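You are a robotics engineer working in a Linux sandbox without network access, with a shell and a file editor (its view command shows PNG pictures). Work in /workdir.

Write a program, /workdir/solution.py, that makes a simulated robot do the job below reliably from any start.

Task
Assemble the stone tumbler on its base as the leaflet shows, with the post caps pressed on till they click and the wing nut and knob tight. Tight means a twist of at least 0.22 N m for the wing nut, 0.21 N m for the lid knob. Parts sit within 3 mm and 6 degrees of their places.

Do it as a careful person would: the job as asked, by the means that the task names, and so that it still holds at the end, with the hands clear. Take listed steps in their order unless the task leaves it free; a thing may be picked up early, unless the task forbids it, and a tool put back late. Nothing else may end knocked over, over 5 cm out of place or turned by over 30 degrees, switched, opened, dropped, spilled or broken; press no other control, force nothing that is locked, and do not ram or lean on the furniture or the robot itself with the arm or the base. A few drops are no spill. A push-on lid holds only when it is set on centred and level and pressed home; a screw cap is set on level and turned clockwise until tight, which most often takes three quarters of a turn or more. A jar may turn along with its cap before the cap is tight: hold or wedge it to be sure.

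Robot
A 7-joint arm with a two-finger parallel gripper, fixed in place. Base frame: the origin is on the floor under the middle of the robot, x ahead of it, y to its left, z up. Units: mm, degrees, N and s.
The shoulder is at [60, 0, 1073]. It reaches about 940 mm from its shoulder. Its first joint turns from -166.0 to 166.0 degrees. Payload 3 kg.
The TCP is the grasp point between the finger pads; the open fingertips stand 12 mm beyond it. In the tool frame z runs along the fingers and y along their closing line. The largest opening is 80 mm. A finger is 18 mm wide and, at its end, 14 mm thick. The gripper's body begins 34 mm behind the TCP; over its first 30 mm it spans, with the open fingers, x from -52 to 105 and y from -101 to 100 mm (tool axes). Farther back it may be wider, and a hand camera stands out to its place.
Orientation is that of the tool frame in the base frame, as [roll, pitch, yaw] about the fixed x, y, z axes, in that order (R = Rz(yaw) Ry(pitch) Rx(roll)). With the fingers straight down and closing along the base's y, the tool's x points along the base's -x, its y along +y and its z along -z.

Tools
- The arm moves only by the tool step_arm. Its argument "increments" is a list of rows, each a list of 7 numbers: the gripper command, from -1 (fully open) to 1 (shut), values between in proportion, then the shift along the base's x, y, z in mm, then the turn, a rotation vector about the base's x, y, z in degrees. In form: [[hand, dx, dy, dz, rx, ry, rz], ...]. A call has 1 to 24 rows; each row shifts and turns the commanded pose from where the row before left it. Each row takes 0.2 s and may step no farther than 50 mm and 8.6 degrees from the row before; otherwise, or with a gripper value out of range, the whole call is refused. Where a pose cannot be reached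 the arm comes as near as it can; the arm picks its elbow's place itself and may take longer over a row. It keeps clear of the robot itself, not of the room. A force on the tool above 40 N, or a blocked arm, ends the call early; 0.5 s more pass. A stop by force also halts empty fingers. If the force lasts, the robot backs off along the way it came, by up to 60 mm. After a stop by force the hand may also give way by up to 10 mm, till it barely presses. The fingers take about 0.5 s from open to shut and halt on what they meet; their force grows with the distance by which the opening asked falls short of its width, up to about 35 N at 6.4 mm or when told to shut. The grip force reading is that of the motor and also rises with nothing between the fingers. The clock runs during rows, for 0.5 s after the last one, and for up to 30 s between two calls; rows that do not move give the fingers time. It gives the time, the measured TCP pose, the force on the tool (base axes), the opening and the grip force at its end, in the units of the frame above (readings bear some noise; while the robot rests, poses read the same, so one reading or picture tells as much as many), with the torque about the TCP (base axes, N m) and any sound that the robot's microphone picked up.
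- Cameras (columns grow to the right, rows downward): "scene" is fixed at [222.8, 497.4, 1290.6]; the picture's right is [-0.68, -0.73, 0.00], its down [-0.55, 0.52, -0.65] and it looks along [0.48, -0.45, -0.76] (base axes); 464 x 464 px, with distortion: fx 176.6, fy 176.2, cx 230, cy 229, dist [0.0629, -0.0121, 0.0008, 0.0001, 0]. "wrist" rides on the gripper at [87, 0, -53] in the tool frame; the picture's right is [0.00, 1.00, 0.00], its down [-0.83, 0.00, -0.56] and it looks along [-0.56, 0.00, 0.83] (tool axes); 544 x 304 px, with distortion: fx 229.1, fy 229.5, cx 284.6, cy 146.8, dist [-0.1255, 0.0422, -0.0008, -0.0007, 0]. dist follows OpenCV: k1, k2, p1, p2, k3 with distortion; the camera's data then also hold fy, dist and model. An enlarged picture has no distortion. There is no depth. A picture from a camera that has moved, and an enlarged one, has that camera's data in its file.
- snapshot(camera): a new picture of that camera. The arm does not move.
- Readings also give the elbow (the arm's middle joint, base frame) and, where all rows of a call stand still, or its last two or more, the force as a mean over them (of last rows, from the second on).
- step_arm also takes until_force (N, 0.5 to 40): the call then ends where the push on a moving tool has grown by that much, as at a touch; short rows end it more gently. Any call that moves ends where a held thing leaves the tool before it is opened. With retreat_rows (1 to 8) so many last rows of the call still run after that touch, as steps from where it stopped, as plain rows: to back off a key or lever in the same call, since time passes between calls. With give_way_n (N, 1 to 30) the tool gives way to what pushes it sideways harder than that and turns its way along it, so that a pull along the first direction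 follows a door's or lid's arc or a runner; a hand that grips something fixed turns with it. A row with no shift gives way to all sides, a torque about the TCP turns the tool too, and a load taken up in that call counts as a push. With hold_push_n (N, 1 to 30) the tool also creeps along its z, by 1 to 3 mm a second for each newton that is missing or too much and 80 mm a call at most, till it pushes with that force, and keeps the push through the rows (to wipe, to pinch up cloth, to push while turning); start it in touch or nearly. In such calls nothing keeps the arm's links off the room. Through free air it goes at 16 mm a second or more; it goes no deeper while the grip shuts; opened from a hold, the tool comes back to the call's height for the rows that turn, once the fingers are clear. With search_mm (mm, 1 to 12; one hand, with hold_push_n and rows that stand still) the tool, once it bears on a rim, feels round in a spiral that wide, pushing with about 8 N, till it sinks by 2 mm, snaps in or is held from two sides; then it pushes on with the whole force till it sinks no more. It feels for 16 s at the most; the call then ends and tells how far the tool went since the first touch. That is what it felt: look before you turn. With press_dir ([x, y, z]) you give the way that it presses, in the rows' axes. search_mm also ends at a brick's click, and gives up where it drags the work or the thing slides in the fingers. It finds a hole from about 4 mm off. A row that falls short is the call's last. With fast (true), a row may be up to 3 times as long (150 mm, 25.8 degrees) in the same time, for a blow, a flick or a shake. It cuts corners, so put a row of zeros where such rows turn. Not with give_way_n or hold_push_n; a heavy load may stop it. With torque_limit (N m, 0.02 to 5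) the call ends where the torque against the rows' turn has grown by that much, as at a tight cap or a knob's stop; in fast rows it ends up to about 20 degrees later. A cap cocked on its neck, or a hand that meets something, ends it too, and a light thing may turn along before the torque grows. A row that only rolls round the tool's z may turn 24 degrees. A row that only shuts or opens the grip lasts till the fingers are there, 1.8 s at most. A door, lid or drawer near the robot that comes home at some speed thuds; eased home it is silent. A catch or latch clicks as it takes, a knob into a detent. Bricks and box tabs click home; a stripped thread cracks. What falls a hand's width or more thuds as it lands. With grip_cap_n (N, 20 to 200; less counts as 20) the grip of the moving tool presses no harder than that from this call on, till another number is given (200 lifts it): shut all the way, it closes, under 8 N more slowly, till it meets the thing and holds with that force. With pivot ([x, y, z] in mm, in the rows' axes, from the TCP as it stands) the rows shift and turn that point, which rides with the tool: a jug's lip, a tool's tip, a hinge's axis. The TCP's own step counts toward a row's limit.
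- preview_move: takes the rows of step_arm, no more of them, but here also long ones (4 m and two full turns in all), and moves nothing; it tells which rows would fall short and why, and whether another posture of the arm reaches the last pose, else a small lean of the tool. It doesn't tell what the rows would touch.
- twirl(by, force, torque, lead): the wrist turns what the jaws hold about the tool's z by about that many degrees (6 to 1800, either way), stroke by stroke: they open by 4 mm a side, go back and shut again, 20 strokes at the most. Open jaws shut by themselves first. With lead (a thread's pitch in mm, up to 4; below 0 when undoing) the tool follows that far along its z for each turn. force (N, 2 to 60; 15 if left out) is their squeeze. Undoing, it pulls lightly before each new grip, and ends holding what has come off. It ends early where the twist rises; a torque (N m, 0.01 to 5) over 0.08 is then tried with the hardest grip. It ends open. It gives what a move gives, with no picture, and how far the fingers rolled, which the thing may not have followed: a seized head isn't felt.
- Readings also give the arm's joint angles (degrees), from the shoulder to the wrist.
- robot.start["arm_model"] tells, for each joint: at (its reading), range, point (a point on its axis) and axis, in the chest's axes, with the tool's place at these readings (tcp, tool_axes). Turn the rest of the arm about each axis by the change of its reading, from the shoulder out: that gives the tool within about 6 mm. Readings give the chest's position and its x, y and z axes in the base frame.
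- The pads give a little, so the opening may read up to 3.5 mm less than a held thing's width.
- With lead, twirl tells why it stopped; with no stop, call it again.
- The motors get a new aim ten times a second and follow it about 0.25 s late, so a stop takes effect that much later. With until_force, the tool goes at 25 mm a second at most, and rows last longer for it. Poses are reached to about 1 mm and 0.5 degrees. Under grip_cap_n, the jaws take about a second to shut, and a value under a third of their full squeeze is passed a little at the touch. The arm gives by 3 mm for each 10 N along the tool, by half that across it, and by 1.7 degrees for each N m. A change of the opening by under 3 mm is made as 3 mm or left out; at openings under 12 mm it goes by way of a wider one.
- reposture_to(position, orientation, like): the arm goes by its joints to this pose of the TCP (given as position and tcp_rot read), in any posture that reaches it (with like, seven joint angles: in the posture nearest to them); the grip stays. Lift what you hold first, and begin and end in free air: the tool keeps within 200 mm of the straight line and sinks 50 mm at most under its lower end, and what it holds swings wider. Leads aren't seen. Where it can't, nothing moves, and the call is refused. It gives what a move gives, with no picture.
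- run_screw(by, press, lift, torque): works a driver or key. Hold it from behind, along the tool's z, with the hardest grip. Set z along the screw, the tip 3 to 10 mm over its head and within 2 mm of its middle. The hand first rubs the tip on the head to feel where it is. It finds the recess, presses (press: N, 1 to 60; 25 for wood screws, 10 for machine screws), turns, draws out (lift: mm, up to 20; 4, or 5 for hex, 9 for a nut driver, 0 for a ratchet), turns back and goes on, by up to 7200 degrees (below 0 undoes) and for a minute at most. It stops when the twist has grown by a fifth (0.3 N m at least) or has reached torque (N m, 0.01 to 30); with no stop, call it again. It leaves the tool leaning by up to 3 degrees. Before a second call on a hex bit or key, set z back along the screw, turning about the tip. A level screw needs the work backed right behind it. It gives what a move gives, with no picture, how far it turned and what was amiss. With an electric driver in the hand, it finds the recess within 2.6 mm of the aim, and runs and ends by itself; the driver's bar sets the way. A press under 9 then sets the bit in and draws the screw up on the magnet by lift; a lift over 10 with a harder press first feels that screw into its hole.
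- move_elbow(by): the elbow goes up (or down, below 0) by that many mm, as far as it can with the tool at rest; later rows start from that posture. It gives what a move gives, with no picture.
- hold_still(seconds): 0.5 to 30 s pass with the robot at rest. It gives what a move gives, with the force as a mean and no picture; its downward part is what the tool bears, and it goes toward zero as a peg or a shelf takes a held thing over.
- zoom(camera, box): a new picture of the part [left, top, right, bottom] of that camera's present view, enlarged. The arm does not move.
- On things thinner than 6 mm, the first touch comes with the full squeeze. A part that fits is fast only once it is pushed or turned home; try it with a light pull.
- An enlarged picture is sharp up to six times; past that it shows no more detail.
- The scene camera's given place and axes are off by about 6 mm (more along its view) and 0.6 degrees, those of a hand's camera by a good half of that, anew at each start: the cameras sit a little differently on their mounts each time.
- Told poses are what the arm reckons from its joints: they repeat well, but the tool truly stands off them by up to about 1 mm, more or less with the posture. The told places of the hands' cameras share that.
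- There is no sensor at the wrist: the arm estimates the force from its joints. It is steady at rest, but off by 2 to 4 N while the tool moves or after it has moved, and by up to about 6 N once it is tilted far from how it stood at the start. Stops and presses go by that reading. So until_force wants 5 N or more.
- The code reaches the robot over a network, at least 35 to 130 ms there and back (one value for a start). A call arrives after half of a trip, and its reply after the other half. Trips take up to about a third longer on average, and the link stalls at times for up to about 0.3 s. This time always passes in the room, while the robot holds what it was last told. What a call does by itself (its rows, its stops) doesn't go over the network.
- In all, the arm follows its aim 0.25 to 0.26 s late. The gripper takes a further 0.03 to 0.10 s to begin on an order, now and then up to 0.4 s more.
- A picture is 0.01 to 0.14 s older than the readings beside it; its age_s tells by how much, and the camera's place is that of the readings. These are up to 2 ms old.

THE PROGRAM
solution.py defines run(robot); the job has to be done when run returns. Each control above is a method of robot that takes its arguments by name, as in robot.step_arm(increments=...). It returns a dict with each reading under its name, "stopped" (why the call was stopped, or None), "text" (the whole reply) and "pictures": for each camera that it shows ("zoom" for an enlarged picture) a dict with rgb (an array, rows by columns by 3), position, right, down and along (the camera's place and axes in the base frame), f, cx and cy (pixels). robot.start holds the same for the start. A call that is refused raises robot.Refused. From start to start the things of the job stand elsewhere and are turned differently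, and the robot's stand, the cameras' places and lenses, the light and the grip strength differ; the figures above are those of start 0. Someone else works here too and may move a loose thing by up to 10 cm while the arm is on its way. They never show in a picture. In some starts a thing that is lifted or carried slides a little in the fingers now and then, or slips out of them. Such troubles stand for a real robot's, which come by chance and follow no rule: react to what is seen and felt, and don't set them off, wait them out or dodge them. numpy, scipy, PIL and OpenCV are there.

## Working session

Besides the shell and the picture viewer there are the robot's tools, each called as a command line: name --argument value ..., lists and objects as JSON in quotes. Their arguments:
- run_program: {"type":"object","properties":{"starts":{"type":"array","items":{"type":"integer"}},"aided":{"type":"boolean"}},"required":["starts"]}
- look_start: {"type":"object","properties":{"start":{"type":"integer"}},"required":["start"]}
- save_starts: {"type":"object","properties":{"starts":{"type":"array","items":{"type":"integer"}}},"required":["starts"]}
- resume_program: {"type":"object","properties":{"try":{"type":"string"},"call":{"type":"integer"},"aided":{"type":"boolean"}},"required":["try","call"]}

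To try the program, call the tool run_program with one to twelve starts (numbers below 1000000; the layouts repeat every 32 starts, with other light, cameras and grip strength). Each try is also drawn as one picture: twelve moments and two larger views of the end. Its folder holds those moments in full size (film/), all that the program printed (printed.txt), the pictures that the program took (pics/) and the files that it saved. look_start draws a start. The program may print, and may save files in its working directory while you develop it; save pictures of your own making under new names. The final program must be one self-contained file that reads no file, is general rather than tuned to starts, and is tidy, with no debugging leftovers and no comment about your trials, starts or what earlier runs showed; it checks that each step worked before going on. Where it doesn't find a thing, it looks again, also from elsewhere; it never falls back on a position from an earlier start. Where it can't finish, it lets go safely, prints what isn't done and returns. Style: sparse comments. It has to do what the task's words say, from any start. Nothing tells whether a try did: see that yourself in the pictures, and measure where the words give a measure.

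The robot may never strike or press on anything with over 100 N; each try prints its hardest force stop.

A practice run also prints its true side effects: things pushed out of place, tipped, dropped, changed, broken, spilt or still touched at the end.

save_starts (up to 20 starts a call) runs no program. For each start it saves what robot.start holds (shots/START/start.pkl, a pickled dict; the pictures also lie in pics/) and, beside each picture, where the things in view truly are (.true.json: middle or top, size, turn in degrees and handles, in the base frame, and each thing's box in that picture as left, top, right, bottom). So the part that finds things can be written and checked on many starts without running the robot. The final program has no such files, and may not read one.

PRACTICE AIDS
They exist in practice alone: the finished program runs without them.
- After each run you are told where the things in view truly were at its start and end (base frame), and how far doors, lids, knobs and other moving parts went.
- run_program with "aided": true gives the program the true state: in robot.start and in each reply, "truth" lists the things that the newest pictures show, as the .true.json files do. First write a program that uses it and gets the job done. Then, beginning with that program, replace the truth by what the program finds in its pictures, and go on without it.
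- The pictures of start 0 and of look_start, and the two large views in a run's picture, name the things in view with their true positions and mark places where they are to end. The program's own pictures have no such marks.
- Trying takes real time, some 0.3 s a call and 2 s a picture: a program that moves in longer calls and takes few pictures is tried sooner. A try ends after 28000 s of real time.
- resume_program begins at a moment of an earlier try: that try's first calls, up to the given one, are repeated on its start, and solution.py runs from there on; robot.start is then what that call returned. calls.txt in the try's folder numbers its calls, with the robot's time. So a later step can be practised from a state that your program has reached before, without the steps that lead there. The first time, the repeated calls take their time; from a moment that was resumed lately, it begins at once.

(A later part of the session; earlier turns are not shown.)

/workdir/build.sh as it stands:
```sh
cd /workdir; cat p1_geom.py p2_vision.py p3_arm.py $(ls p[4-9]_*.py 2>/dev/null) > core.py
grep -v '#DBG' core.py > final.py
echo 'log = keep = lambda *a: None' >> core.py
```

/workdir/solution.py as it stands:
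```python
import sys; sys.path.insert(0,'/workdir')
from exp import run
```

```bash
cd /workdir; cat p5_plan.py
```

```text
# ---------------------------------------------------------------- room for the hand

CABLE = np.array([(75, -40, 25), (128, -68, 6), (172, -237, 6), (292, -267, 6)], float)
FIXTURES = Shape([box((-13, 13), (-98, 98), (0, 9)),
                  *(Hull([p + d for p in pair for d in square(3, 0) + square(3, -6)]) for pair in zip(CABLE, CABLE[1:])),
                  Hull([(u, v, z) for v in (-130, 480) for u, z in ((195, 0), (195, 4), (380, 215), (384, 215))])])
RACK_CORNER = np.array([-398.0, 210.0])
SHELF_POST = Shape([box(RACK_CORNER[0] - np.array([52, 0]), RACK_CORNER[1] + np.array([0, 52]), (100, 600))])
HAND = Shape([Hull([(sx * x, sy * y, z) for sx in (1, -1) for sy in (1, -1) for x, y, z in
                    ((18, 102, -34.3), (21, 102, -60), (18, 102, -98), (33, 36, -88), (33, 36, -104))]),
              Lathe([(0, 0), (45, 0), (45, 70), (0, 70)], at=(0, 0, -175)),
              box((-53, -18), (-17, 17), (-87, -45)),
              Hull([(92 + x, y, -64 + z) for x, z in ((0, 18), (18, 0), (0, -18), (-18, 0)) for y in (-16, 16)]),
              Hull([(x, y, z + dz) for x, z in ((30, -95), (85, -72)) for y in (-12, 12) for dz in (-7, 7)])])
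MARGINS = (2, 4, 7, 12)
CRAMP = np.array([np.inf, 7.0, 2.5, 0.7, 0.0])


def posture(tools):
    """With the elbow straight up: where the last joint sits, where the two before it cross, and the way to the elbow."""
    z = tools[:, :3, 2]
    last = tools[:, :3, 3] - FLANGE * z
    wrist = last + 88 * unit(SHOULDER - last)
    for _ in range(3):
        back, far = unit(SHOULDER - wrist), np.linalg.norm(SHOULDER - wrist, axis=1, keepdims=True)
        angle = np.arccos(np.clip((LOWER_ARM ** 2 - UPPER_ARM ** 2 + far ** 2) / (2 * LOWER_ARM * far), -1, 1)) + 0.21
        forearm = np.cos(angle) * back + np.sin(angle) * unit((0, 0, 1) - back * back[:, 2:])
        square = forearm - z * (forearm * z).sum(1, keepdims=True)
        wrist = last + 88 * unit(square * np.sign((square * back).sum(1, keepdims=True)))
    return last, wrist, forearm


def strain(tools):
    """A cost that grows toward the limits of the arm's reach and of its last joint, and toward a straight wrist."""
    last, wrist, forearm = posture(tools)
    stretch, side = np.linalg.norm(wrist - SHOULDER, axis=1), unit(wrist - last)
    bend = np.degrees(np.arctan2((forearm * side).sum(1), -(forearm * tools[:, :3, 2]).sum(1)))
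    roll = np.abs(wrap(heading(np.einsum('ni,nij->nj', side, tools[:, :3, :2])) - np.mean(YAW_RANGE)))
    cost = ((np.maximum(stretch - 660, 0) / 28) ** 2 + (np.maximum(310 - stretch, 0) / 45) ** 2
            + (np.clip(20 - bend, 0, 24) / 12) ** 2 + (roll / 170) ** 4)
    return np.where((stretch < 712) & (stretch > 215) & (roll < np.ptp(YAW_RANGE) / 2), cost, np.inf)


@cache
def hand_points(gap):
    """The underside of the hand; the body's points lie 3 mm outside it."""
    body, fingers = HAND.skin(6), finger_shape(gap).skin(5)
    body, fingers = (p[~shape.contains(p + (0, 0, 4))] for p, shape in ((body, HAND), (fingers, finger_shape(gap))))
    points = np.vstack([body + (0, 0, 3), fingers])
    return np.float32(points[np.unique(np.round(points / 2.5), axis=0, return_index=True)[1]].T)


class Terrain:
    """The heights of these (shape, pose) pairs, as a hand that comes straight down meets them."""

    def __init__(self, things, near, rise=0.0):
        self.corner, self.size, self.rise = np.r_[np.round(near[:2, 3]) - 250.5, 0], 500, rise
        points = np.vstack([apply(pose, shape.skin(2.5)) for shape, pose in things])
        heights = np.full(self.size ** 2, TABLE - 2, np.float32)
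        np.maximum.at(heights, self.cells(*(points - self.corner).T[:2]), np.float32(points[:, 2]))
        self.maps = [cv2.dilate(heights.reshape(self.size, -1),
                                cv2.getStructuringElement(cv2.MORPH_ELLIPSE, (2 * m + 1,) * 2)).ravel() for m in MARGINS]
        self.tall = KDTree(points[points[:, 2] > TABLE + 45][::7], 32, balanced_tree=False)

    def cells(self, x, y):
        return x.clip(0, self.size - 1).astype(np.int32) * self.size + y.clip(0, self.size - 1).astype(np.int32)

    def shortfalls(self, tools, gap):
        """How far each pose would have to rise to keep each of the margins."""
        x, y, z = (np.float32(tools[:, i, :3]) @ hand_points(round(gap)) + np.float32(tools[:, i, 3:] - self.corner[i])
                   for i in range(3))
        cells = self.cells(x, y)
        return np.array([(heights.take(cells) - z).max(1) for heights in self.maps]).T

    def link_cost(self, tools):
        last, wrist, forearm = posture(tools)
        left = unit(np.cross(tools[:, :3, 2], wrist - last))
        centres = np.array([(last + wrist) / 2, *(wrist + back * forearm + aside * left for back, aside in FOREARM)])
        room = self.tall.query(centres, distance_upper_bound=LINK_RADIUS + 25)[0].min(0) - LINK_RADIUS
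        return np.where(room > 0, (np.maximum(25 - room, 0) / 12) ** 2, np.inf)

    def rate(self, tools, gap, slack=0.0):
        """Costs, infinite for poses that are out of reach or would touch, and by how much each has to be raised."""
        cost, lift = np.maximum(strain(tools), strain(raised(tools, self.rise))) + self.link_cost(tools), np.zeros(len(tools))
        possible = np.isfinite(cost)
        if possible.any():
            short = self.shortfalls(tools[possible], gap)
            lift[possible] = np.clip(short[:, 2], 0, slack)
            cost[possible] += CRAMP[(short <= lift[possible, None]).sum(1)]
        return cost + lift / 40, lift


# ---------------------------------------------------------------- the parts, and ways to hold them

ROD_TIP_HEIGHT = 84.3 + ROD_TOP


class Seat(NamedTuple):
    """Where a part goes. Heights count from the table: its underside, and the top of what it goes onto.

    It may be let go up to `slide` above that, and can then catch at `snag`. A fallen part is set down with the hand at `tilt`.
    """
    kind: str
    z: float
    guide: float = ROD_TIP_HEIGHT
    at: tuple = (0, 0)
    slide: float = 0.0
    tilt: float = None
    snag: float = 0.0


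STEPS = [[Seat('spring', 50, POST_TOP, at) for at in POSTS] + [Seat('coupling', 50, SHAFT_TOP)],
         [Seat('platform', 84.3, POST_TOP)],
         [Seat('cap', 89, POST_TOP, at) for at in POSTS],
         [Seat('cushion', 88.6, slide=90, snag=41)], [Seat('bowl', 98.8)],
         [Seat('spacer', 139, slide=40, snag=11)], [Seat('nut', 154.5, slide=24)],
         [Seat('lid', 168)], [Seat('washer', 196)], [Seat('knob', 210)]]


class Hold(NamedTuple):
    """The pads meet the part at `level`, `depth` beyond the TCP; the fingertips stay above `floor`."""
    width: float
    level: float
    depth: float = 8.0
    cost: float = 0.0
    yaws: tuple = tuple(range(0, 360, 10))
    floor: float = 0.0
    aside: float = 0.0
    best_tilt: float = 0.0
    tilt_cost: float = 1.0

    @property
    def opening(self):
        return max(self.width + 9, 20)

    def tool(self, tilt, side=0.0):
        tool = hand_pose((0, side, self.level), 0, tilt) @ frame(z=-self.depth)
        return raised(tool, max(self.floor + 2 - apply(tool, FINGERTIPS)[:, 2].min(), 0))

    @cache
    def ways(self):
        """The tool's poses in the part's frame (tilts by yaws) and the tilts' costs."""
        ways = list(product(TILTS, {self.aside, -self.aside}))
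        return (np.array([TURNS @ self.tool(tilt, side) for tilt, side in ways]),
                np.array([self.cost + self.tilt_cost * ((tilt - self.best_tilt) / 16) ** 2 for tilt, _ in ways]))


FINGERTIPS = [(10, 0, 12.2), (-10, 0, 12.2)]
ROLLS = {(45, -30): 0, (-30, 45): 1, (37, -30): 3, (-21, 47): 4, (0, 0): 12, (25, 25): 13, (-20, -20): 13}
TILTS = (-30, -20, -12, -6, 0, 6, 12, 18, 25, 32, 40)
YAWS = np.arange(0, 360, 10)
TURNS = np.array([frame(yaw=yaw) for yaw in YAWS])
FLATS = (0, 90, 180, 270)
BESIDE_WINGS = tuple((side + d) % 360 for side in (0, 180) for d in range(-30, 31, 10))
HOLDS = {
    'spring': [Hold(18, 25, 3, tilt_cost=0.5), Hold(18, 32, 3, 1.5, tilt_cost=0.5)],
    'coupling': [Hold(27.7, 25, 3, 0, FLATS, tilt_cost=0.5), Hold(27.7, 31, 5, 1.5, FLATS, tilt_cost=0.5)],
    'platform': [Hold(5.6, 102, 3, tilt_cost=0.5)],
    'cap': [Hold(17.5, 11, 5), Hold(17.5, 16, 5, 1.5), Hold(17.5, 17, 8, 5)],
    'cushion': [Hold(54, 5), Hold(54, 9, cost=4)],
    'bowl': [Hold(4, 64, 3, aside=71.6, best_tilt=30, tilt_cost=0.2)],
    'spacer': [Hold(27.5, 5), Hold(27.5, 9, cost=4)],
    'nut': [Hold(19, 6, yaws=BESIDE_WINGS), Hold(19, 11, 8, 4, BESIDE_WINGS), Hold(43, 10, 5, 6, (90, 270))],
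    'lid': [Hold(35.6, 16, floor=10), Hold(35.6, 24, cost=3)],
    'washer': [Hold(23.5, 5), Hold(23.5, 9, cost=4)],
    'knob': [Hold(30.8, 6), Hold(30.8, 12, cost=4)],
}
AWKWARD = 7.0


def fitting_turns(seat):
    """Indices of the yaws at which the part goes onto its seat."""
    return np.flatnonzero(YAWS % (90 if seat.guide and LOOKS[seat.kind].period == 90 else 10) == 0)


class Part:
    """`form` is the kind, with 'lying' or 'upturned' before it if the part has fallen over."""

    def __init__(self, form, pose):
        self.form, self.kind, self.pose, self.shape = form, form.split()[-1], pose, SHAPES[form]
        self.size, self.height = np.hypot(*self.shape.skin(6)[:, :2].T).max(), self.shape.skin(6)[:, 2].max()
        self.barred, self.moves, self.seat = [], 0, None
        self.fast, self.fallen = self.kind not in ('cap', 'nut', 'knob'), form != self.kind

    def shunned(self, tools):
        """Extra costs for coming at the part in a way that has failed before."""
        return sum(6 * (np.abs(tools[:, :3, :3] - tool[:3, :3]).max((1, 2)) < 0.4) for tool in self.barred)

    def bounds(self, pose, margin):
        return apply(pose, np.vstack([circle(self.size + margin, z) for z in (-margin / 2, self.height + margin / 2)]))


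class Grasp(NamedTuple):
    cost: float
    part: Part = None
    hold: Hold = None
    tool: np.ndarray = None
    seat: Seat = None


def cheapest(grasps):
    return min(grasps, key=lambda grasp: grasp.cost, default=Grasp(np.inf))


class Bench:
    """What stands where, and what the hand can do there."""

    def __init__(self, base):
        self.base = self.rod = base
        self.loose, self.fitted = [], []
        self.steps = [list(step) for step in STEPS]
        self.shelf = Terrain([(SHELF_POST, base)], base)

    def strain(self, tools):
        """Costs of poses above the table's things."""
        return strain(tools) + self.shelf.link_cost(tools)

    def room(self):
        """A function that tells how near some balls of the arm come to the tall parts or, with 15 mm to spare, the rack."""
        points = np.vstack([apply(pose, shape.skin(6)) for shape, pose in self.solids(self.parts())])
        tall = KDTree(points[points[:, 2] > TABLE + 70], 32, balanced_tree=False)

        def nearest(balls):
            offsets = (apply(inv(self.base), balls)[:, :2] - RACK_CORNER) * (1, -1)
            rack = np.linalg.norm(np.maximum(offsets, 0), axis=1).min() - 15
            return min(rack, tall.query(balls, distance_upper_bound=100)[0].min()) - LINK_RADIUS

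        return nearest

    def target(self, seat):
        return (self.base if seat.guide <= POST_TOP else self.rod) @ frame(*seat.at, seat.z)

    def parts(self, *without):
        return [part for part in self.fitted + self.loose if part not in without]

    def solids(self, parts):
        return [(SHAPES['base'], self.base)] + [(part.shape, part.pose) for part in parts]

    def terrain(self, near, parts):
        return Terrain(self.solids(parts) + [(FIXTURES, self.base), (SHELF_POST, self.base)], near,
                       self.ceiling(parts) + 22 - near[2, 3])

    def ceiling(self, parts):
        return max(apply(pose, shape.skin(6))[:, 2].max() for shape, pose in self.solids(parts))

    def rate_seat(self, seat, tools, gap, parts):
        """Costs and lifts for letting go at the seat, with the tool at these poses in the seat's frame."""
        tools = self.target(seat) @ tools
        cost, lift = self.terrain(self.target(seat), parts).rate(tools, gap, seat.slide)
        return cost + strain(raised(tools, seat.guide - seat.z + 20)), lift

    def grasp(self, part, parts, seats=()):
        """The cheapest way to take the part from among `parts`, such that it can go to one of the seats."""
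        best, terrain = Grasp(np.inf, part), self.terrain(part.pose, parts)
        for hold in HOLDS[part.kind]:
            tools, own = hold.ways()
            allowed, useful = np.isin(YAWS, hold.yaws), own < best.cost
            if not useful.any():
                continue
            tools, cost = tools[useful], np.full((useful.sum(), len(YAWS)), np.inf)
            takes = (part.pose @ tools[:, allowed]).reshape(-1, 4, 4)
            taking = terrain.rate(takes, hold.opening)[0] + part.shunned(takes)
            cost[:, allowed] = own[useful, None] + taking.reshape(len(tools), -1)
            for seat in seats or [None]:
                useful = cost.min(1) < best.cost
                if seat and seat.guide and seat.kind == 'knob':
                    useful &= tools[:, 0, 2, 2] < -0.999
                if not useful.any():
                    break
                total = cost[useful]
                if seat:
                    placing = self.rate_seat(seat, tools[useful].reshape(-1, 4, 4), hold.opening, parts)[0]
                    total = total + np.min([np.roll(placing.reshape(total.shape), k, 1) for k in fitting_turns(seat)], 0)
                tool = tools[useful].reshape(-1, 4, 4)[total.argmin()]
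                best = cheapest([best, Grasp(total.min(), part, hold, tool, seat)])
        return best

    def righting(self, part):
        """A grasp that rolls a fallen part toward upright by tilting the hand, or else only gets it into the open."""
        parts, period, options = self.parts(part), LOOKS[part.form].period or 10, []
        hold = Hold(43 if part.kind == 'nut' else HOLDS[part.kind][0].width, part.height / 2, 0, floor=0.5)
        terrain, spots = self.terrain(part.pose, parts), list(self.free_spots(part))[:4]
        for (first, last), own in ROLLS.items():
            tools = TURNS[(YAWS + 180 * (last > first)) % (period if last != first else min(period, 180)) == 0] @ hold.tool(first)
            taking = own + terrain.rate(part.pose @ tools, hold.opening)[0] + part.shunned(part.pose @ tools)
            for rank, spot in enumerate(spots if np.isfinite(taking.min()) else []):
                placing = self.rate_seat(spot, TURNS @ hold.tool(last), hold.opening, parts)[0].min() + rank / 2
                options.append(Grasp(taking.min() + placing, part, hold, tools[taking.argmin()], spot._replace(tilt=last)))
        return cheapest(options)

    def foreseen(self, part):
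        """The cost of fitting this part as the last of its step."""
        seats = [seat for step in self.steps for seat in step]
        step = next(step for step in self.steps if part.kind in [seat.kind for seat in step])
        own = next(seat for seat in step if seat.kind == part.kind)
        done = [seat for seat in seats[:seats.index(step[-1]) + 1] if seat != own]
        waiting = [p for p in self.loose if p is not part and p.kind not in [seat.kind for seat in done]]
        return self.grasp(part, self.fitted + [Part(s.kind, self.target(s)) for s in done] + waiting, [own]).cost

    def next_grasp(self):
        """What to take next: a part for its seat, or one that has to go to a free spot on the table first."""
        for part in self.loose:
            if part.fallen:
                if np.isinf((grasp := self.righting(part)).cost):
                    raise Trouble(f'there is no room to grip the {part.form}')
                return grasp
        step = self.steps[0]
        due = [part for part in self.loose if part.kind in [seat.kind for seat in step]]
        if not due:
            raise Trouble(f'the {step[0].kind} is nowhere to be seen')
        if step[0].kind in ('platform', 'bowl'):
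            for part in self.loose:
                if part not in due and apart(part.pose, self.base) < 260 and (later := self.foreseen(part)) > AWKWARD:
                    clearing = self.clearing(part)
                    if clearing.cost < later - 2:
                        return clearing
        options = []
        for part in due:
            now = self.grasp(part, self.parts(part), [seat for seat in step if seat.kind == part.kind])
            later = self.foreseen(part) if len(due) > 1 and now.cost > 1 else now.cost
            if min(now.cost, later) > 2 * AWKWARD and (clearing := self.clearing(part)).cost < min(now.cost, later) - 4:
                return clearing
            options.append((now.cost - 0.9 * min(later, 30), now))
        best = min(options, key=lambda option: option[0])[1]
        best = best if np.isfinite(best.cost) else self.clearing(best.part)
        if np.isinf(best.cost):
            raise Trouble(f'there is no room to grip the {step[0].kind}')
        return best

    def clearing(self, part):
        """A grasp that moves the part itself or the neighbour that is in its way."""
        options = [self.removal(part)]
        for other in self.loose:
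            if options[0].cost > AWKWARD and other is not part and apart(other.pose, part.pose) < 130 + other.size:
                if self.grasp(part, self.parts(part, other)).cost < options[0].cost - 4:
                    options.append(self.removal(other, part))
        return cheapest(options)

    def removal(self, part, blocked=None):
        """A grasp that takes the part to a free spot; the cost includes that of then taking `blocked`."""
        if part.moves >= 3 or np.isinf(self.grasp(part, self.parts(part)).cost):
            return Grasp(np.inf)
        options = []
        for seat in self.free_spots(part, blocked):
            grasp = self.grasp(part, self.parts(part), [seat])
            if blocked and np.isfinite(grasp.cost):
                freed = self.grasp(blocked, self.parts(part, blocked) + [Part(part.kind, self.target(seat))])
                grasp = grasp._replace(cost=grasp.cost + freed.cost + 2)
            options.append(grasp)
            if sum(np.isfinite(option.cost) for option in options) > 2 or grasp.cost < 4:
                break
        return cheapest(options)

    def free_spots(self, part, blocked=None):
        """Places on the table that are well clear of everything, the best first."""
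        u, v = np.meshgrid(np.arange(-220 + part.size, 170, 10), np.arange(-335 + part.size, 330 + part.size, 10))
        spots = np.stack([u.ravel(), v.ravel()], 1)
        things = self.solids(self.parts(part)) + [(FIXTURES, self.base)]
        points = np.vstack([apply(inv(self.base) @ pose, shape.skin(6)) for shape, pose in things])
        room, tall = (KDTree(p[:, :2]).query(spots)[0] - part.size for p in (points, points[points[:, 2] > 45]))
        reach = np.linalg.norm(spots - apply(inv(self.base), SHOULDER)[:2], axis=1)
        merit = np.minimum(room, 45) + 0.3 * np.minimum(tall, 120) - 0.3 * np.maximum(np.abs(reach - 560) - 130, 0)
        if blocked:
            merit += 0.5 * np.minimum(np.linalg.norm(spots - (inv(self.base) @ blocked.pose)[:2, 3], axis=1) - part.size, 120)
        merit[room < 10] = -np.inf
        for _ in range(10):
            if np.isfinite(merit.max()):
                spot = spots[merit.argmax()]
                merit[np.linalg.norm(spots - spot, axis=1) < 35] = -np.inf
                yield Seat(part.kind, 0, 0, tuple(spot))

    def note(self, part):
        """The part is now on its seat."""
        self.loose = [other for other in self.loose if other is not part]
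        self.fitted.append(part)
        self.steps[0].remove(part.seat)
        self.steps = [step for step in self.steps if step]
```

```bash
cd /workdir; sed -n 1,330p p6_job.py
```

```text
# ---------------------------------------------------------------- the job

STATIONS = [(90, v, 180) for v in (270, 90, -90, -270)] + [(-120, v, 0) for v in (-270, -90, 90, 250)]
TABLE_MIDDLE, TABLE_REACH = frame(-15, 65), (235, 435)
ROD_TIP = Shape([Lathe([(0, 0), (2.8, 0), (2.8, 15), (2.95, 15), (2.95, 28.8), (1.95, 30), (0, 30)], at=(0, 0, -30))])
NUT_GRIP = hand_pose((-3, 0, 5.5), 0, -27) @ frame(z=-12)
NUT_SEAT, KNOB_SEAT = 149.0, 206.0
PRISED, KNOB_TORQUE = 1.2, 0.35


class Load(NamedTuple):
    """A part in the fingers: its pose in the tool's frame, the opening that lets it go, and how it looked at first."""
    part: Part
    pose: np.ndarray
    opening: float
    seen: np.ndarray


class Job:
    def __init__(self, robot):
        self.robot, self.arm = robot, Arm(robot)
        self.bench = self.load = None
        self.mirages = []

    # ------------------------------------------------------------ getting about

    def clearance(self, *tools):
        """The height from which the hand and its load pass over everything."""
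        points = hand_points(80).T
        if self.load:
            points = np.vstack([points, apply(self.load.pose, self.load.part.shape.skin(6))])
        ceiling = self.bench.ceiling(self.bench.parts(self.load and self.load.part))
        return ceiling + 18 - min((points @ tool[2, :3]).min() for tool in tools)

    def hub(self):
        az = azimuth(self.bench.base[:3, 3]) - 10
        return hand_pose(apply(frame(*SHOULDER[:2], 0, az), (500, 0, TABLE + 320)), az + 45)

    def route(self, goal):
        """Up, across above everything, and down."""
        arm = self.arm
        z = self.clearance(arm.pose, goal)
        up, over = (raised(pose, max(z - pose[2, 3], 0)) for pose in (arm.pose, goal))
        middle = arm.line(up, over, 10)
        middle = middle[len(middle) // 2]
        routes = [[up, over], [up, frame(*(self.hub() - middle)[:2, 3]) @ middle, over]]
        strains = [self.bench.strain(np.array(sum((arm.line(a, b)[:-1] for a, b in zip(r, r[1:])), [up]))) for r in routes]
        costs = [len(r) + 2 * np.isinf(s).sum() + s.clip(0, 6).max() / 2 for s, r in zip(strains, routes)]
        return [*routes[np.argmin(costs)], goal]

    def travel(self, goal, opening=None, down=0.0):
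        """Goes to the goal, in a posture that also allows going `down` from there."""
        arm = self.arm
        if abs(arm.angles[2]) > 105:
            self.unwind()
        route, ahead, room = self.route(goal), [raised(goal, -down)], self.bench.room()
        if opening:
            if route[0][2, 3] > arm.point[2]:
                arm.go(route[0], rest=0)
            arm.grip = 1 - opening / 40
        for rest in (len(route) - 1, 1):
            if self.posture_cost(arm.angles, arm.path(*route, *ahead), room) > 1:
                arm.go(*route[:-rest])
                route = route[-rest:]
                self.swing_elbow(arm.path(*route, *ahead), room)
        arm.go(*route)

    def posture_cost(self, angles, poses, room):
        """Above 1 if, along these poses, the arm would pass close to something, near a joint's limit or get twisted."""
        track, balls, aside = self.arm.linkage.foresee(angles, poses)
        spare = np.abs(track[:, None] - self.arm.linkage.limits).min()
        return ((max(30 - room(balls), 0) / 12) ** 2 + (max(7 - spare, 0) / 4) ** 2
                + max(aside / 65, aside / -140) ** 2 + (np.abs(track[:, 2]).max() / 80) ** 4)

    def swing_elbow(self, poses, room):
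        """Puts the elbow where it suits these poses best, in steps that leave the hand nearly at rest."""
        arm, swings = self.arm, [[]]
        for way in (8, -8):
            steps = list(accumulate([way] * 16, lambda angles, by: arm.linkage.step(angles, arm.pose, by), initial=arm.angles))
            swings += [steps[4:n:4] + [steps[n]] for n in range(2, 17, 2)]
        swing = min(swings, key=lambda s: self.posture_cost(s[-1] if s else arm.angles, poses, room) + 0.15 * len(s))
        position, orientation = arm.reply['position'], arm.reply['tcp_rot']
        before = self.posture_cost(arm.angles, poses, room)  #DBG
        with suppress(self.robot.Refused):
            for angles in swing:
                arm.use('reposture_to', position=position, orientation=orientation, like=angles.tolist())
        log('  swing', len(swing), before, self.posture_cost(arm.angles, poses, room), np.round(swing[-1:]), np.round(arm.angles))  #DBG

    def unwind(self):
        """Turns a shoulder that has flipped over the right way round again."""
        hub = self.hub()
        az = float(azimuth(hub[:3, 3]))
        self.arm.move(*self.route(hub))
        log('  swing unwind', self.arm.angles)  #DBG
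        with suppress(self.robot.Refused):
            self.arm.use('reposture_to', position=hub[:3, 3].tolist(), orientation=[180, 0, float(wrap(az + 225))],
                         like=[az, 0, 0, 130, 0, 50, -45])

    # ------------------------------------------------------------ looking about

    def guess_base(self, picture):
        """Where the scene camera may be showing the base, the likeliest place first."""
        scene, guesses = View(picture), []
        for pose, score in likely_places('base', [scene], frame(450, 100, TABLE), (450, 700), 3):
            box = scene.box(apply(pose, np.vstack([circle(150, 0), circle(130, 100)])))
            view = View(self.robot.zoom(camera='scene', box=box)['pictures']['zoom'])
            pose, match = best_match(SHAPES['base'], around(pose, 45, 3, span(9, 3)), [view], step=3)
            log('guess', untwist(pose), score, match)  #DBG
            guesses.append((match, pose))
        return [pose for match, pose in sorted(guesses, key=lambda guess: -guess[0]) if match > 0.27]

    def swing(self, az, tilt=0.0):
        """Turns about the shoulder with the hand drawn in."""
        arm = self.arm
        reach = min(np.linalg.norm(arm.point[:2] - SHOULDER[:2]), 350)
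        start, yaw = azimuth(arm.point), yaw_of(arm.pose)
        arm.go(*[hand_pose(apply(frame(*SHOULDER[:2], 0, start + s * (az - start)), (reach, 0, TABLE + 310)),
                           yaw + s * wrap(az - yaw), s * tilt) for s in np.linspace(0, 1, 6)], rest=4)

    def find_base(self):
        arm, shape = self.arm, SHAPES['base']
        guesses = self.guess_base(self.robot.start['pictures']['scene'])
        for az in (0, -30, 15, None):
            for pose in guesses:
                toward = azimuth(pose[:3, 3])
                self.swing(toward)
                arm.go(hand_pose(pose[:3, 3] + (0, 0, 280), toward, 15), rest=4)
                view = arm.snapshot()
                pose, match = best_match(shape, around(pose, 45, 3, span(9, 3)), [view], step=3)
                log('wrist', untwist(pose), match)  #DBG
                if match > 0.2:
                    pose = Fit(shape, pose, [view], (5, 5, 0, 0, 0, 3), reach=3).pose
                    return frame(*pose[:3, 3], toward - 22 + wrap(heading(pose[:2, 0]) - toward + 22, 90))
            if az is not None:
                self.swing(az)
                guesses = self.guess_base(self.robot.snapshot(camera='scene')['pictures']['scene'])
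                guesses += [pose for pose, _ in likely_places('base', [arm.snapshot()], frame(*SHOULDER[:2], TABLE, az)
                                                              @ frame(600), (250, 350), 1)]
        raise Trouble('the base is nowhere to be seen')

    def measure_base(self):
        """Finds the base, and with it how the hand camera really sits."""
        arm, base, views = self.arm, self.find_base(), []
        for yaw, z, tilt in ((0, 280, 15), (-90, 175, 0), (0, 175, 0), (90, 175, 0), (180, 175, 0), (180, 280, 15)):
            arm.go(hand_pose(base[:3, 3] + (0, 0, z), azimuth(base[:3, 3]) + yaw, tilt), rest=4)
            views.append(arm.zoom(apply(base, square(85, 0) + square(85, 50) + square(60, 108))))
        fingers = []
        for gap in (30, 55):
            arm.open_to(gap)
            fingers.append(arm.zoom(apply(arm.pose, list(product((-12, 12), (-gap / 2 - 20, gap / 2 + 20), (-10, 14))))))
        arm.open_to(80)
        mount, offset, base = calibrate(views, base, fingers)
        arm.adjust(mount, offset)
        self.bench = Bench(base)

    def look_at(self, spot, yaw, tilt):
        """Aims the hand camera at the spot, as well as the arm's reach allows."""
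        tool = hand_pose((0, 0, 0), azimuth(spot) + yaw, tilt)
        camera = self.arm.camera(tool)
        tool[:3, 3] = spot - 330 * camera[:3, 2] - camera[:3, 3]
        out = tool[:2, 3] - SHOULDER[:2]
        tool[:2, 3] = SHOULDER[:2] + unit(out) * np.clip(np.linalg.norm(out), 340, 735 - 55 * np.cos(np.radians(yaw)) if tilt else 740)
        tool[2, 3] = max(tool[2, 3], self.clearance(tool))
        tools = np.array([frame(*SHOULDER, -2 * k) @ frame(*-SHOULDER) @ tool for k in range(15)])
        self.travel(tools[(self.bench.strain(tools) + 0.1 * np.arange(15)).argmin()], 80)

    def survey(self, shift):
        """Pictures of the table round the base, from above."""
        base, views = self.bench.base, []
        for u, v, turn in STATIONS:
            spot = apply(base, (u + shift[0], v + shift[1], 0))
            self.look_at(spot, turn + np.clip(wrap(heading(base[:2, 0]) - azimuth(spot)), -60, 15), 25)
            views.append(self.arm.snapshot())
        return views

    def sightings(self, kind, count, views, known):
        """Ratings and parts for the places where this kind seems to be; it is searched for if some have gone."""
        bench = self.bench

        def sighting(form, place):
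            pose, score, colour = identify(form, place, views, bench.solids(bench.fitted))
            doubts = sum(kind == other and apart(pose, mirage) < 6 for other, mirage in self.mirages)
            return score * colour ** 0.5 * 0.7 ** doubts, Part(form, pose)

        seen = [sighting(old.form, old.pose) for old in known if old.kind == kind]
        if sum(rating > 0.45 for rating, _ in seen) < count:
            seen += [sighting(form, place) for form in (forms(kind) if known else [kind])
                     for place, _ in likely_places(form, views, bench.base @ TABLE_MIDDLE, TABLE_REACH, count + 6)]
        return seen

    def inspect(self, part):
        """Looks at a part from three sides to see how it lies; None if it isn't there."""
        views, blockers = [], self.bench.solids(self.bench.fitted)
        far = np.linalg.norm(part.pose[:2, 3] - SHOULDER[:2]) > 580
        for yaw, tilt in ((180 * far, 25), (90, 0), (-90, 0)):
            self.look_at(apply(part.pose, (0, 0, 10)), yaw, tilt)
            views.append(self.arm.zoom(part.bounds(part.pose, 18)))
        matches = [(*attitude(form, part.pose, views, blockers), form) for form in forms(part.kind)]
        pose, score, form = max(matches, key=lambda match: match[1] * (1.12 if 'upturned' in match[2] else 1))
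        log('inspect', untwist(pose)[[0, 1, 5]], *[f'{m[2]} {m[1]:.2f}' for m in matches])  #DBG
        for view in views: keep('inspect', form, pose, view, blockers)  #DBG
        return Part(form, pose) if score > 0.36 else None

    def take_stock(self, attempt):
        """Finds the parts that are still to be fitted."""
        bench, views, known, inspected = self.bench, [], self.bench.loose, []
        wanted = Counter(seat.kind for step in bench.steps for seat in step)
        bench.loose = known + [Part('platform', bench.base)] * ('platform' in wanted)

        def confirmed(part):
            for old in known:
                if old.form == part.form and apart(old.pose, part.pose) < 3:
                    return old
            if not known or forms(part.kind) == [part.kind]:
                return part
            for earlier, result in inspected:
                if earlier.kind == part.kind and apart(earlier.pose, part.pose) < 12:
                    return result
            inspected.append((part, self.inspect(part)))
            return inspected[-1][1]

        def free(part):
            return (np.abs((inv(bench.base) @ part.pose)[:2, 3]).max() > 76 and
                    all(apart(part.pose, other.pose) > 0.6 * (part.size + other.size) for other in found))

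        for k in (attempt, attempt + 1):
            views += self.survey(apply(frame(yaw=140 * k), (35 * bool(k), 0, 0)))
            seen, found = [s for kind, count in wanted.items() for s in self.sightings(kind, count, views, known)], []
            for rating, part in sorted(seen, key=lambda sighting: -sighting[0]):
                if rating > 0.27 and sum(other.kind == part.kind for other in found) < wanted[part.kind] and free(part):
                    if (part := confirmed(part)) and free(part):
                        found.append(part)
                        log('found', part.form, untwist(part.pose)[[0, 1, 5]], rating)  #DBG
            if len(found) == sum(wanted.values()):
                break
        bench.loose = found
        for old in known:
            if old.seat and sum(part.kind == old.kind for part in found) < wanted[old.kind] and self.seen_seated(old, 0.15):
                bench.note(old)

    # ------------------------------------------------------------ taking a part

    def sideways(self, tool):
        """The yaw a quarter turn from the tool's, on the side with room in the last joint."""
        yaw = unwound(yaw_of(tool), tool[:3, 3])
        return yaw - np.copysign(90, yaw - azimuth(tool[:3, 3]) - np.mean(YAW_RANGE))

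    def sight_loose(self, part, reach):
        view, blockers = self.arm.zoom(part.bounds(part.pose, 8 + reach)), self.bench.solids(self.bench.parts(part))
        pose = identify(part.form, part.pose, [view], blockers, reach, 1.0)[0]
        pose, score, colour = identify(part.form, pose, [view], blockers, 1.0, 0.5)
        fit = Fit(part.shape, pose, [view], (2, 2, 0, 0, 0, 3 * bool(LOOKS[part.form].period)), blockers=blockers, reach=0.8)
        log('  sight', part.kind, untwist(inv(part.pose) @ fit.pose)[[0, 1, 5]], score, colour, fit.quality)  #DBG
        keep('table', part.form, fit.pose, view, blockers)  #DBG
        return fit.pose, view, score

    def approach(self, grasp):
        """Brings the hand over the part, measuring it from two sides on the way."""
        part = grasp.part
        height = 45 + 0.6 * part.size
        hover = raised(part.pose @ grasp.tool, height)
        yaw = self.sideways(hover)
        asides = [*(frame(*part.pose[:3, 3], share * wrap(yaw - yaw_of(hover))) @ frame(*-part.pose[:3, 3]) @ hover
                    for share in (1, 0.5, 0)), *(hand_pose(hover[:3, 3], yaw, tilt) for tilt in (0, 20, -15))]
        asides = np.array([raised(tool, max(self.clearance(tool, hover) - tool[2, 3], 0)) for tool in asides])
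        self.travel(asides[(self.bench.strain(asides) + (0, 2, 6, 0.1, 0.3, 0.5)).argmin()], grasp.hold.opening)
        first = self.sight_loose(part, 6)
        if first[2] > 0.3:
            part.pose = first[0]
        self.travel(raised(part.pose @ grasp.tool, height), down=height)
        pose, view, score = self.sight_loose(part, 4)
        if score < 0.3:
            self.mirages.append((part.kind, part.pose))
            raise Trouble(f'the {part.kind} is not where it was seen')
        part.pose = crossing([first[0], pose], [first[1], view]) if first[2] > 0.3 and apart(first[0], pose) < 4 else pose
        log('  crossing', untwist(inv(frame(yaw=yaw_of(hover))) @ frame(*(part.pose - pose)[:3, 3]))[:2])  #DBG

    def sight_load(self):
        """Where the held part seems to be in the tool's frame; None if it can't be made out."""
        part, held = self.load.part, self.load.pose
        view = self.arm.zoom(part.bounds(self.arm.pose @ held, 8))
        pivot, big = frame(*view.tool[:3, 3], yaw_of(view.tool)), part.size > 40
        poses = [pivot @ twist((0, 0, z), (0, swing, 0)) @ inv(pivot) @ view.tool @ held
                 for z in span(8, 0.5) for swing in span(8 * big, 0.5)]
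        pose, score = best_match(part.shape, poses, [view], step=0.7)
        freedom = (0.5, 0.5, 2, 1.5, 2, 2) if big else (0, 0.3, 2, 0, 0, 0)
        fit = Fit(part.shape, pose, [view], freedom, about=pivot, reach=1.0 if big else 0.5)
        log('  held', untwist(inv(pivot) @ fit.pose @ inv(view.tool @ held) @ pivot), score, fit.quality)  #DBG
        keep('held', part.form, view.tool @ held, view, [])  #DBG
        return inv(view.tool) @ fit.pose if score > 0.28 else None

    def take(self, grasp):
        arm, part, hold = self.arm, grasp.part, grasp.hold
        part.barred.append(part.pose @ grasp.tool)
        self.approach(grasp)
        tool = part.pose @ grasp.tool
        arm.go(raised(tool, 28), rest=0)
        if not (arm.move(tool, step=4, until_force=7) or arm.move(tool, step=2, until_force=7)):
            raise Trouble(f'something is in the way of the fingers at the {part.kind}')
        arm.settle(tool, 0.5)
        held = inv(arm.pose) @ part.pose
        held[1, 3] = inv(grasp.tool)[1, 3]
        arm.open_to(0)
        log('  gap', arm.gap, arm.force)  #DBG
        if arm.stopped or not max(hold.width - (10 if part.kind == 'cushion' else 3.5), 2.5) < arm.gap < hold.width + 2.2:
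            if arm.gap > 2.5:
                self.mirages += [(other.kind, other.pose) for other in self.bench.loose
                                 if {part.kind, other.kind} <= {'spacer', 'washer'} or other is part]
            arm.open_to(hold.opening)
            raise Trouble(f'the fingers did not close on the {part.kind}')
        part.barred.pop()
        self.load = Load(part, held, hold.opening, held)
        if (seen := self.sight_load()) is not None:
            self.load = self.load._replace(seen=seen)

    # ------------------------------------------------------------ setting it down

    def lower(self, z, force, slow=()):
        """Goes straight down to z, slowly near the `slow` heights; returns the height that it got to."""
        arm, heights = self.arm, [self.arm.aim[2, 3]]
        while heights[-1] > z:
            heights.append(max(heights[-1] - (1.5 if any(abs(heights[-1] - h) < 8 for h in slow) else 4), z))
        calm = arm.force  #DBG
        arm.follow([raised(arm.aim, h - heights[0]) for h in heights[1:]], 2, until_force=force)
        if arm.gap < 2.5:
            raise Trouble(f'the {self.load.part.kind} slipped out of the fingers')
        if arm.stopped: log('  touch', arm.point[2] - z, arm.force - calm)  #DBG
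        return arm.point[2]
```

```bash
cd /workdir; sed -n 331,620p p6_job.py
```

```text
    def insert(self, tool, entry, lift):
        """Lowers the load over a post or the rod, to its seat or to `lift` above that."""
        arm, seat = self.arm, tool[2, 3]
        slack = {'knob': 2.5, 'lid': 4}.get(self.load.part.kind, 7) if entry else 7
        arm.go(raised(tool, entry + 3), step=8)
        arm.settle(raised(tool, entry + 3), 0.3 if entry else 1.0)
        for force in (8, 12, 0, 12):
            if force:
                z = self.lower(seat + (lift or -3), force, (seat + entry - 2, seat + lift))
            elif entry and not lift:
                arm.follow([], 3, hold_push_n=10, search_mm=4, press_dir=[0, 0, -1])
                log('  search', arm.reply.get('the tool went since the first touch'))  #DBG
                arm.aim, z = arm.pose, arm.point[2]
            if z < seat + lift + slack:
                return
        raise Trouble(f'the {self.load.part.kind} does not go onto its place')

    def carry(self, seat):
        """Brings the load over its seat; returns its pose there and how far above that it can be let go."""
        arm, bench = self.arm, self.bench
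        part, held, opening, _ = self.load
        turns = TURNS[fitting_turns(seat)]
        if seat.tilt is not None:
            tool = hand_pose((0, 0, 0), 0, seat.tilt)
            lowest = np.vstack([apply(tool @ held, part.shape.skin(2.5)), apply(tool, FINGERTIPS) - (0, 0, 1)])[:, 2].min()
            turns = turns @ raised(tool, -lowest) @ held
        cost, lifts = bench.rate_seat(seat, turns @ inv(held), opening, bench.parts(part))
        i = np.argmin(cost + np.abs(wrap(yaw_of(bench.target(seat) @ turns @ inv(held)) - yaw_of(arm.pose))) / 400)
        if np.isinf(cost[i]):
            raise Trouble(f'there is no room to set the {part.kind} down')
        target = bench.target(seat) @ turns[i]
        height = max(seat.guide - seat.z, 0) + 22
        self.travel(raised(target @ inv(held), height), down=height - lifts[i])
        return target, lifts[i] + 1.5 * (seat.tilt is not None)

    def put(self, seat):
        arm, bench, (part, _, opening, _) = self.arm, self.bench, self.load
        target, lift = self.carry(seat)
        seen = self.sight_load()
        held = self.load.pose if seen is None else seen @ inv(self.load.seen) @ self.load.pose
        slid = np.linalg.norm((held - self.load.pose)[:3, 3])
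        log('  slid', slid)  #DBG
        if slid > (1.5 if part.size > 40 else 0.6):
            self.load = self.load._replace(pose=held, seen=seen)
            if seat.guide and part.size < 40 and slid > 2.5:
                raise Trouble(f'the {part.kind} slid in the fingers')
            target, lift = self.carry(seat)
        part.pose, part.seat = target, seat if seat.guide else None
        if part.kind == 'cap':
            arm.heard = ''
        self.insert(target @ inv(self.load.pose), max(seat.guide - seat.z, 0), lift)
        log('  put', seat, 'lift', lift, 'at', untwist(inv(target) @ arm.pose @ self.load.pose), arm.force)  #DBG
        if part.seat and part.kind == 'cap':
            part.fast = self.press_home()
        if part.seat and part.kind == 'knob':
            self.twirl(part)
        arm.open_to(opening)
        self.load, part.barred = None, []
        part.moves += 1
        if part.seat:
            if not self.seen_seated(part, 0.3):
                raise Trouble(f'the {part.kind} is not on its place')
            bench.note(part)

    def seen_seated(self, part, needed):
        """Whether the part sits on its seat; it gets a second look, from the side, if the first leaves doubt.

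        A ring may hang askew on a shoulder of the rod instead. The next part pushes it home, as its own height shows.
        """
        arm, bench, seat = self.arm, self.bench, part.seat
        tool = hand_pose(apply(part.pose, (0, 0, max(seat.guide - seat.z, part.height) + 28)), yaw_of(arm.pose))
        if seat not in STEPS[0]:
            tool[2, 3] = max(self.clearance(tool), bench.base[2, 3] + ROD_TIP_HEIGHT + 30)
        points = apply(part.pose, np.vstack([circle(min(part.size, 70) + 8, z)
                                             for z in (-3, min(part.height, 45) + 8 + seat.snag)]))
        choices = [around(part.pose, 2, 1, span(30 * (part.kind == 'nut'), 6), span(2, 1))]
        if seat.snag:
            choices.append([pose @ twist(turn=(a, b, 0)) for pose in around(part.pose, 2, 1, lifts=seat.snag + span(6, 2))
                            for a in span(18, 6) for b in span(18, 6)])
        for yaw in (yaw_of(tool), self.sideways(tool)):
            self.travel(hand_pose(tool[:3, 3], yaw))
            view, blockers = arm.zoom(points), bench.solids(bench.parts(part))
            for poses in choices:
                pose, score = best_match(part.shape, poses, [view], blockers)
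                log('  seated', untwist(inv(part.pose) @ pose), score)  #DBG
                keep('seat', part.kind, pose, view, blockers)  #DBG
                if score > needed:
                    return True
        return False

    def measure_rod(self):
        arm, bench = self.arm, self.bench
        blockers = bench.solids([part for part in bench.fitted if part.kind != 'platform'])
        tip = bench.rod @ frame(z=ROD_TIP_HEIGHT)
        tool = hand_pose(apply(tip, (0, 0, 30)), yaw_of(arm.pose))
        poses, views = [], []
        for yaw in (yaw_of(tool), self.sideways(tool)):
            self.travel(hand_pose(tool[:3, 3], yaw), 30)
            view = arm.zoom(apply(tip, circle(7, 4).tolist() + circle(7, -24).tolist()))
            pose, score = best_match(ROD_TIP, around(tip, 3.6, 0.3), [view], blockers, 0.3)
            fit = Fit(ROD_TIP, pose, [view], (1, 1, 0, 0, 0, 0), blockers=blockers, reach=0.4)
            log('  rod', apply(inv(bench.base), fit.pose[:3, 3])[:2], score, fit.quality)  #DBG
            keep('rod', 'rod', fit.pose, view, blockers)  #DBG
            if score > 0.2:
                poses, views = poses + [fit.pose], views + [view]
        if poses:
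            bench.rod = frame(*(crossing(poses, views) - bench.base)[:2, 3]) @ bench.base
            log('  rod at', apply(inv(bench.base), bench.rod[:3, 3])[:2])  #DBG

    # ------------------------------------------------------------ making fast

    def press_home(self):
        """Presses down, harder and harder, till a cap clicks."""
        arm = self.arm
        calm = arm.force[2]
        while 'snap' not in arm.heard and arm.force[2] - calm < 28 and arm.aim[2, 3] > arm.point[2] - 22:
            if not arm.follow([raised(arm.aim, -2)], 1):
                break
            log('  press', arm.point[2], arm.force, arm.heard)  #DBG
        arm.move(raised(arm.aim, arm.point[2] - arm.aim[2, 3]), step=3, rest=0)
        return 'snap' in arm.heard

    def press_cap(self, cap):
        """Presses a cap home with the shut fingertips."""
        arm, home = self.arm, apply(cap.pose, (0, 0, cap.height + 12))
        tools = np.array([hand_pose(home, yaw) for yaw in YAWS])
        tool = tools[(self.bench.terrain(cap.pose, self.bench.parts(cap)).rate(raised(tools, 1), 0)[0]).argmin()]
        self.travel(raised(tool, 12), 0.1)
        arm.heard = ''
        arm.move(raised(tool, -1), step=1.5, until_force=7)
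        cap.fast = self.press_home() or arm.point[2] < home[2] + 0.8
        if not cap.fast:
            raise Trouble('a cap does not click')

    def sight_nut(self, nut):
        blockers = self.bench.solids(self.bench.parts(nut))
        view = self.arm.zoom(nut.bounds(nut.pose, 8))
        matches = [best_match(nut.shape, [nut.pose @ frame(0, y, z, turn + yaw) for y in span(1, 1) for z in span(2, 1)
                                          for yaw in span(30, 3)], [view], blockers) for turn in (0, -60, 60)]
        pose, score = max(matches, key=lambda match: match[1])
        log('  nut', pose[2, 3] - self.bench.base[2, 3], heading(pose[:2, 0]), *[m[1] for m in matches])  #DBG
        keep('nut', 'nut', pose, view, blockers)  #DBG
        if score < 0.2:
            raise Trouble('the wing nut cannot be made out on the rod')
        nut.pose = frame(*nut.pose[:2, 3], pose[2, 3], heading(pose[:2, 0]))

    def tighten_nut(self, nut):
        """Grips the nut between its wings, with the hand leaning past the rod, and turns it half a turn at a time.

        The hand gives way sideways, since a push on the rod would lever the caps off. The twist that the arm reckons
        is too rough to go by; but from about 0.45 N m on the wings prise the shut fingers apart.
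        """
        arm, bench = self.arm, self.bench
        self.measure_rod()
        nut.pose = frame(*(bench.rod - nut.pose)[:2, 3]) @ nut.pose
        centre, give = apply(bench.rod, (0, 0, NUT_SEAT)), np.zeros(2)
        end = azimuth(centre) - 5

        def wrench(yaw, dz=0.0):
            return frame(*centre + (*give, dz), yaw) @ NUT_GRIP

        def orbit(stop, dz=0.0):
            start = unwound(yaw_of(arm.aim), centre)
            return [wrench(yaw, dz) for yaw in np.linspace(start, stop, int(abs(stop - start) / 8.4) + 2)[1:]]

        for stroke in range(26):
            yaw = end + 27 + (heading(nut.pose[:2, 0]) - end - 27) % 180
            if not stroke:
                self.travel(wrench(yaw, 25), 28)
            elif not arm.follow(orbit(yaw, 25), 2):
                raise Trouble('the hand cannot get round the rod')
            self.sight_nut(nut)
            miss = wrap(heading(nut.pose[:2, 0]) - yaw, 180)
            if abs(miss) > 25 or yaw + miss > end + 214:
                continue
            yaw += miss - 8
            arm.go(wrench(yaw, 20), rest=0)
            if not (arm.move(wrench(yaw), step=4, until_force=8) or arm.move(wrench(yaw), step=2, until_force=8)):
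                raise Trouble('something is in the way of the fingers at the wing nut')
            calm = arm.force
            arm.open_to(0)
            if not 14 < arm.gap < 23:
                arm.open_to(28)
                raise Trouble('the fingers did not close on the wing nut')
            gaps, height = [arm.gap], nut.pose[2, 3] - centre[2]
            while yaw > end + 5 and len(gaps) < 30 and gaps[-1] < min(gaps) + PRISED:
                give[:] = 0.92 * give + 0.06 * (arm.force - calm)[:2]
                arm.follow(orbit(max(yaw - (25 if height > 1.2 else 12), end)), 2, until_force=9)
                gaps.append(arm.gap)
                yaw = unwound(yaw_of(arm.aim), centre)
                log('    turn', yaw, arm.reply['moment'][2] + np.cross(arm.point - centre, arm.force - calm)[2] / 1000, np.dot(arm.reply['moment'], -arm.pose[:3, 2]), arm.force - calm, arm.gap, arm.reply['gripper_force'], give, bool(arm.stopped))  #DBG
            arm.open_to(28)
            yaw += 12
            arm.go(wrench(yaw), wrench(yaw, 25), rest=0)
            nut.pose = frame(*nut.pose[:3, 3], yaw + 6)
            if gaps[-1] >= min(gaps) + PRISED:
                if height > 3:
                    raise Trouble('the wing nut binds above its seat')
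                nut.fast = True
                return
        raise Trouble('the wing nut does not get tight')

    def twirl(self, knob):
        arm = self.arm
        for _ in range(4):
            arm.use('twirl', by=1800, force=15, torque=KNOB_TORQUE, lead=1)
            log('  twirl', arm.reply['fingers rolled'], arm.point, arm.force)  #DBG
            if 'torque asked' in str(arm.stopped):
                knob.fast = True
                knob.pose[2, 3] = self.bench.base[2, 3] + KNOB_SEAT
                return

    def tighten_knob(self, knob):
        """Takes hold of the knob anew and turns it on."""
        tool = hand_pose(apply(knob.pose, (0, 0, 14)), azimuth(knob.pose[:3, 3]) + 45)
        self.travel(tool, 45)
        self.arm.settle(tool, 0.3)
        self.twirl(knob)
        self.arm.open_to(45)
        if not knob.fast:
            raise Trouble('the knob does not get tight')

    # ------------------------------------------------------------ the whole

    def let_go(self):
        """Frees the hand after a setback; what it still holds goes back onto the table."""
        arm = self.arm
        if 'blocked' in str(arm.stopped):
            arm.use('move_elbow', by=300)
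        if self.load and arm.gap > 2.5:
            for seat in list(self.bench.free_spots(self.load.part))[:4]:
                with suppress(Trouble):
                    if self.load and arm.gap > 2.5:
                        self.put(seat)
        if self.load:
            arm.open_to(self.load.opening)
            self.load = None
        arm.move(raised(arm.pose, max(self.clearance(arm.pose) - arm.point[2], 0)))

    def undone(self):
        steps, fitted = (self.bench.steps, self.bench.fitted) if self.bench else (STEPS, [])
        return ([f'make the {part.kind} fast' for part in fitted if not part.fast] +
                [f'fit the {seat.kind}' for step in steps for seat in step])

    def advance(self):
        """Does the next thing that is due."""
        for part in self.bench.fitted:
            if not part.fast:
                return {'cap': self.press_cap, 'nut': self.tighten_nut, 'knob': self.tighten_knob}[part.kind](part)
        grasp = self.bench.next_grasp()
        log('GRASP', grasp.part.kind, grasp.cost, 'tilt', lean_of(grasp.tool @ DOWN), grasp.seat, self.arm.reply['t'])  #DBG
        if grasp.seat.guide > POST_TOP:
            self.measure_rod()
        self.take(grasp)
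        self.put(grasp.seat)
        if grasp.part.fallen:
            self.bench.loose.remove(grasp.part)
            raise Trouble(f'the {grasp.part.kind} had fallen over')

    def assemble(self):
        """Works on until the job is done, or until eight setbacks in a row have brought it no further."""
        setbacks = Counter()
        while max(setbacks.values(), default=0) < 8:
            try:
                if not self.bench:
                    self.measure_base()
                if self.bench.steps:
                    self.take_stock(sum(setbacks.values()))
                while self.undone():
                    self.advance()
                return
            except (Trouble, self.robot.Refused) as trouble:
                print(f'Setback: {trouble}.')
                setbacks[tuple(self.undone())] += 1
                with suppress(Trouble, self.robot.Refused):
                    if self.bench:
                        self.let_go()


def run(robot):
    job = Job(robot)
    job.assemble()
    if job.bench:
        with suppress(Trouble):
            job.travel(job.hub())
    undone = job.undone() + ['press a cap on again'] * ('pop' in job.arm.heard)
    print(f'Not done: {"; ".join(undone)}.' if undone else 'The tumbler is assembled.')
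```

```bash
cd /workdir; sh build.sh; printf "import sys; sys.path.insert(0,'/workdir')\nfrom devrun import run\n" > solution.py; python3 -c "import devrun"
```

```text
(no output)
```

run_program --starts '[47]' --aided true

```text
start 47: the program ran to its end; ended at 763 s after 331 calls; force stops 0; side effects: none; picture: runs/050_start47/film.png
truly, at the start (base frame, mm): drive coupling middle [562.0, 130.0, 746.0], turned -93.0 degrees; coil spring middle [824.0, 138.0, 747.0], turned 52.0 degrees; coil spring middle [567.0, 33.0, 747.0], turned -64.0 degrees; coil spring middle [794.0, 192.0, 747.0], turned 158.0 degrees; coil spring middle [572.0, -51.0, 747.0], turned -15.0 degrees; bowl platform middle [761.0, -60.0, 794.0], turned 127.0 degrees; bowl cushion middle [491.0, 97.0, 735.0], turned 68.0 degrees; tumbler bowl middle [776.0, 326.0, 767.0], turned -174.0 degrees; steel spacer middle [623.0, -85.0, 735.0], turned 166.0 degrees; bowl lid middle [540.0, 354.0, 744.0], turned 51.0 degrees; nylon washer middle [623.0, 2.0, 735.0], turned 160.0 degrees; post cap middle [670.0, 334.0, 740.0], turned -5.0 degrees; post cap middle [506.0, 157.0, 740.0], turned 176.0 degrees; post cap middle [479.0, -143.0, 740.0], turned -147.0 degrees; post cap middle [537.0, -4.0, 740.0], turned 93.0 degrees; wing nut middle [547.0, -175.0, 739.0], turned 77.0 degrees
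truly, at the end (base frame, mm): drive coupling middle [698.0, 125.0, 796.0], turned -90.0 degrees; coil spring middle [810.0, 162.0, 739.0], turned -4.0 degrees; coil spring middle [747.0, 76.0, 797.0], turned -62.0 degrees; coil spring middle [794.0, 192.0, 747.0], turned 158.0 degrees; coil spring middle [748.0, 176.0, 797.0], turned -16.0 degrees; bowl platform middle [761.0, -60.0, 794.0], turned 127.0 degrees; bowl cushion middle [491.0, 97.0, 735.0], turned 68.0 degrees; tumbler bowl middle [691.0, 473.0, 767.0], turned -151.0 degrees; steel spacer middle [623.0, -85.0, 735.0], turned 166.0 degrees; bowl lid middle [540.0, 354.0, 744.0], turned 51.0 degrees; nylon washer middle [623.0, 2.0, 735.0], turned 160.0 degrees; post cap middle [670.0, 334.0, 740.0], turned -5.0 degrees; post cap middle [506.0, 157.0, 740.0], turned 176.0 degrees; post cap middle [537.0, -4.0, 740.0], turned 93.0 degrees; wing nut middle [547.0, -175.0, 739.0], turned 77.0 degrees; lid knob middle [615.0, -189.0, 739.0], turned 29.0 degrees
Setback: the arm stopped on its way: stopped in row 5: the held thing left the tool; the commanded pose is now the measured one.
Setback: the arm stopped on its way: stopped in row 7: the held thing left the tool; the commanded pose is now the measured one.
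Setback: there is no room to grip the lying spring.
Setback: there is no room to grip the lying spring.
Setback: there is no room to grip the lying spring.
Setback: there is no room to grip the lying spring.
Setback: there is no room to grip the lying spring.
Setback: there is no room to grip the lying spring.
Setback: there is no room to grip the lying spring.
Not done: fit the spring; fit the spring; fit the platform; fit the cap; fit the cap; fit the cap; fit the cap; fit the cushion; fit the bowl; fit the spacer; fit the nut; fit the lid; fit the washer; fit the knob.
```

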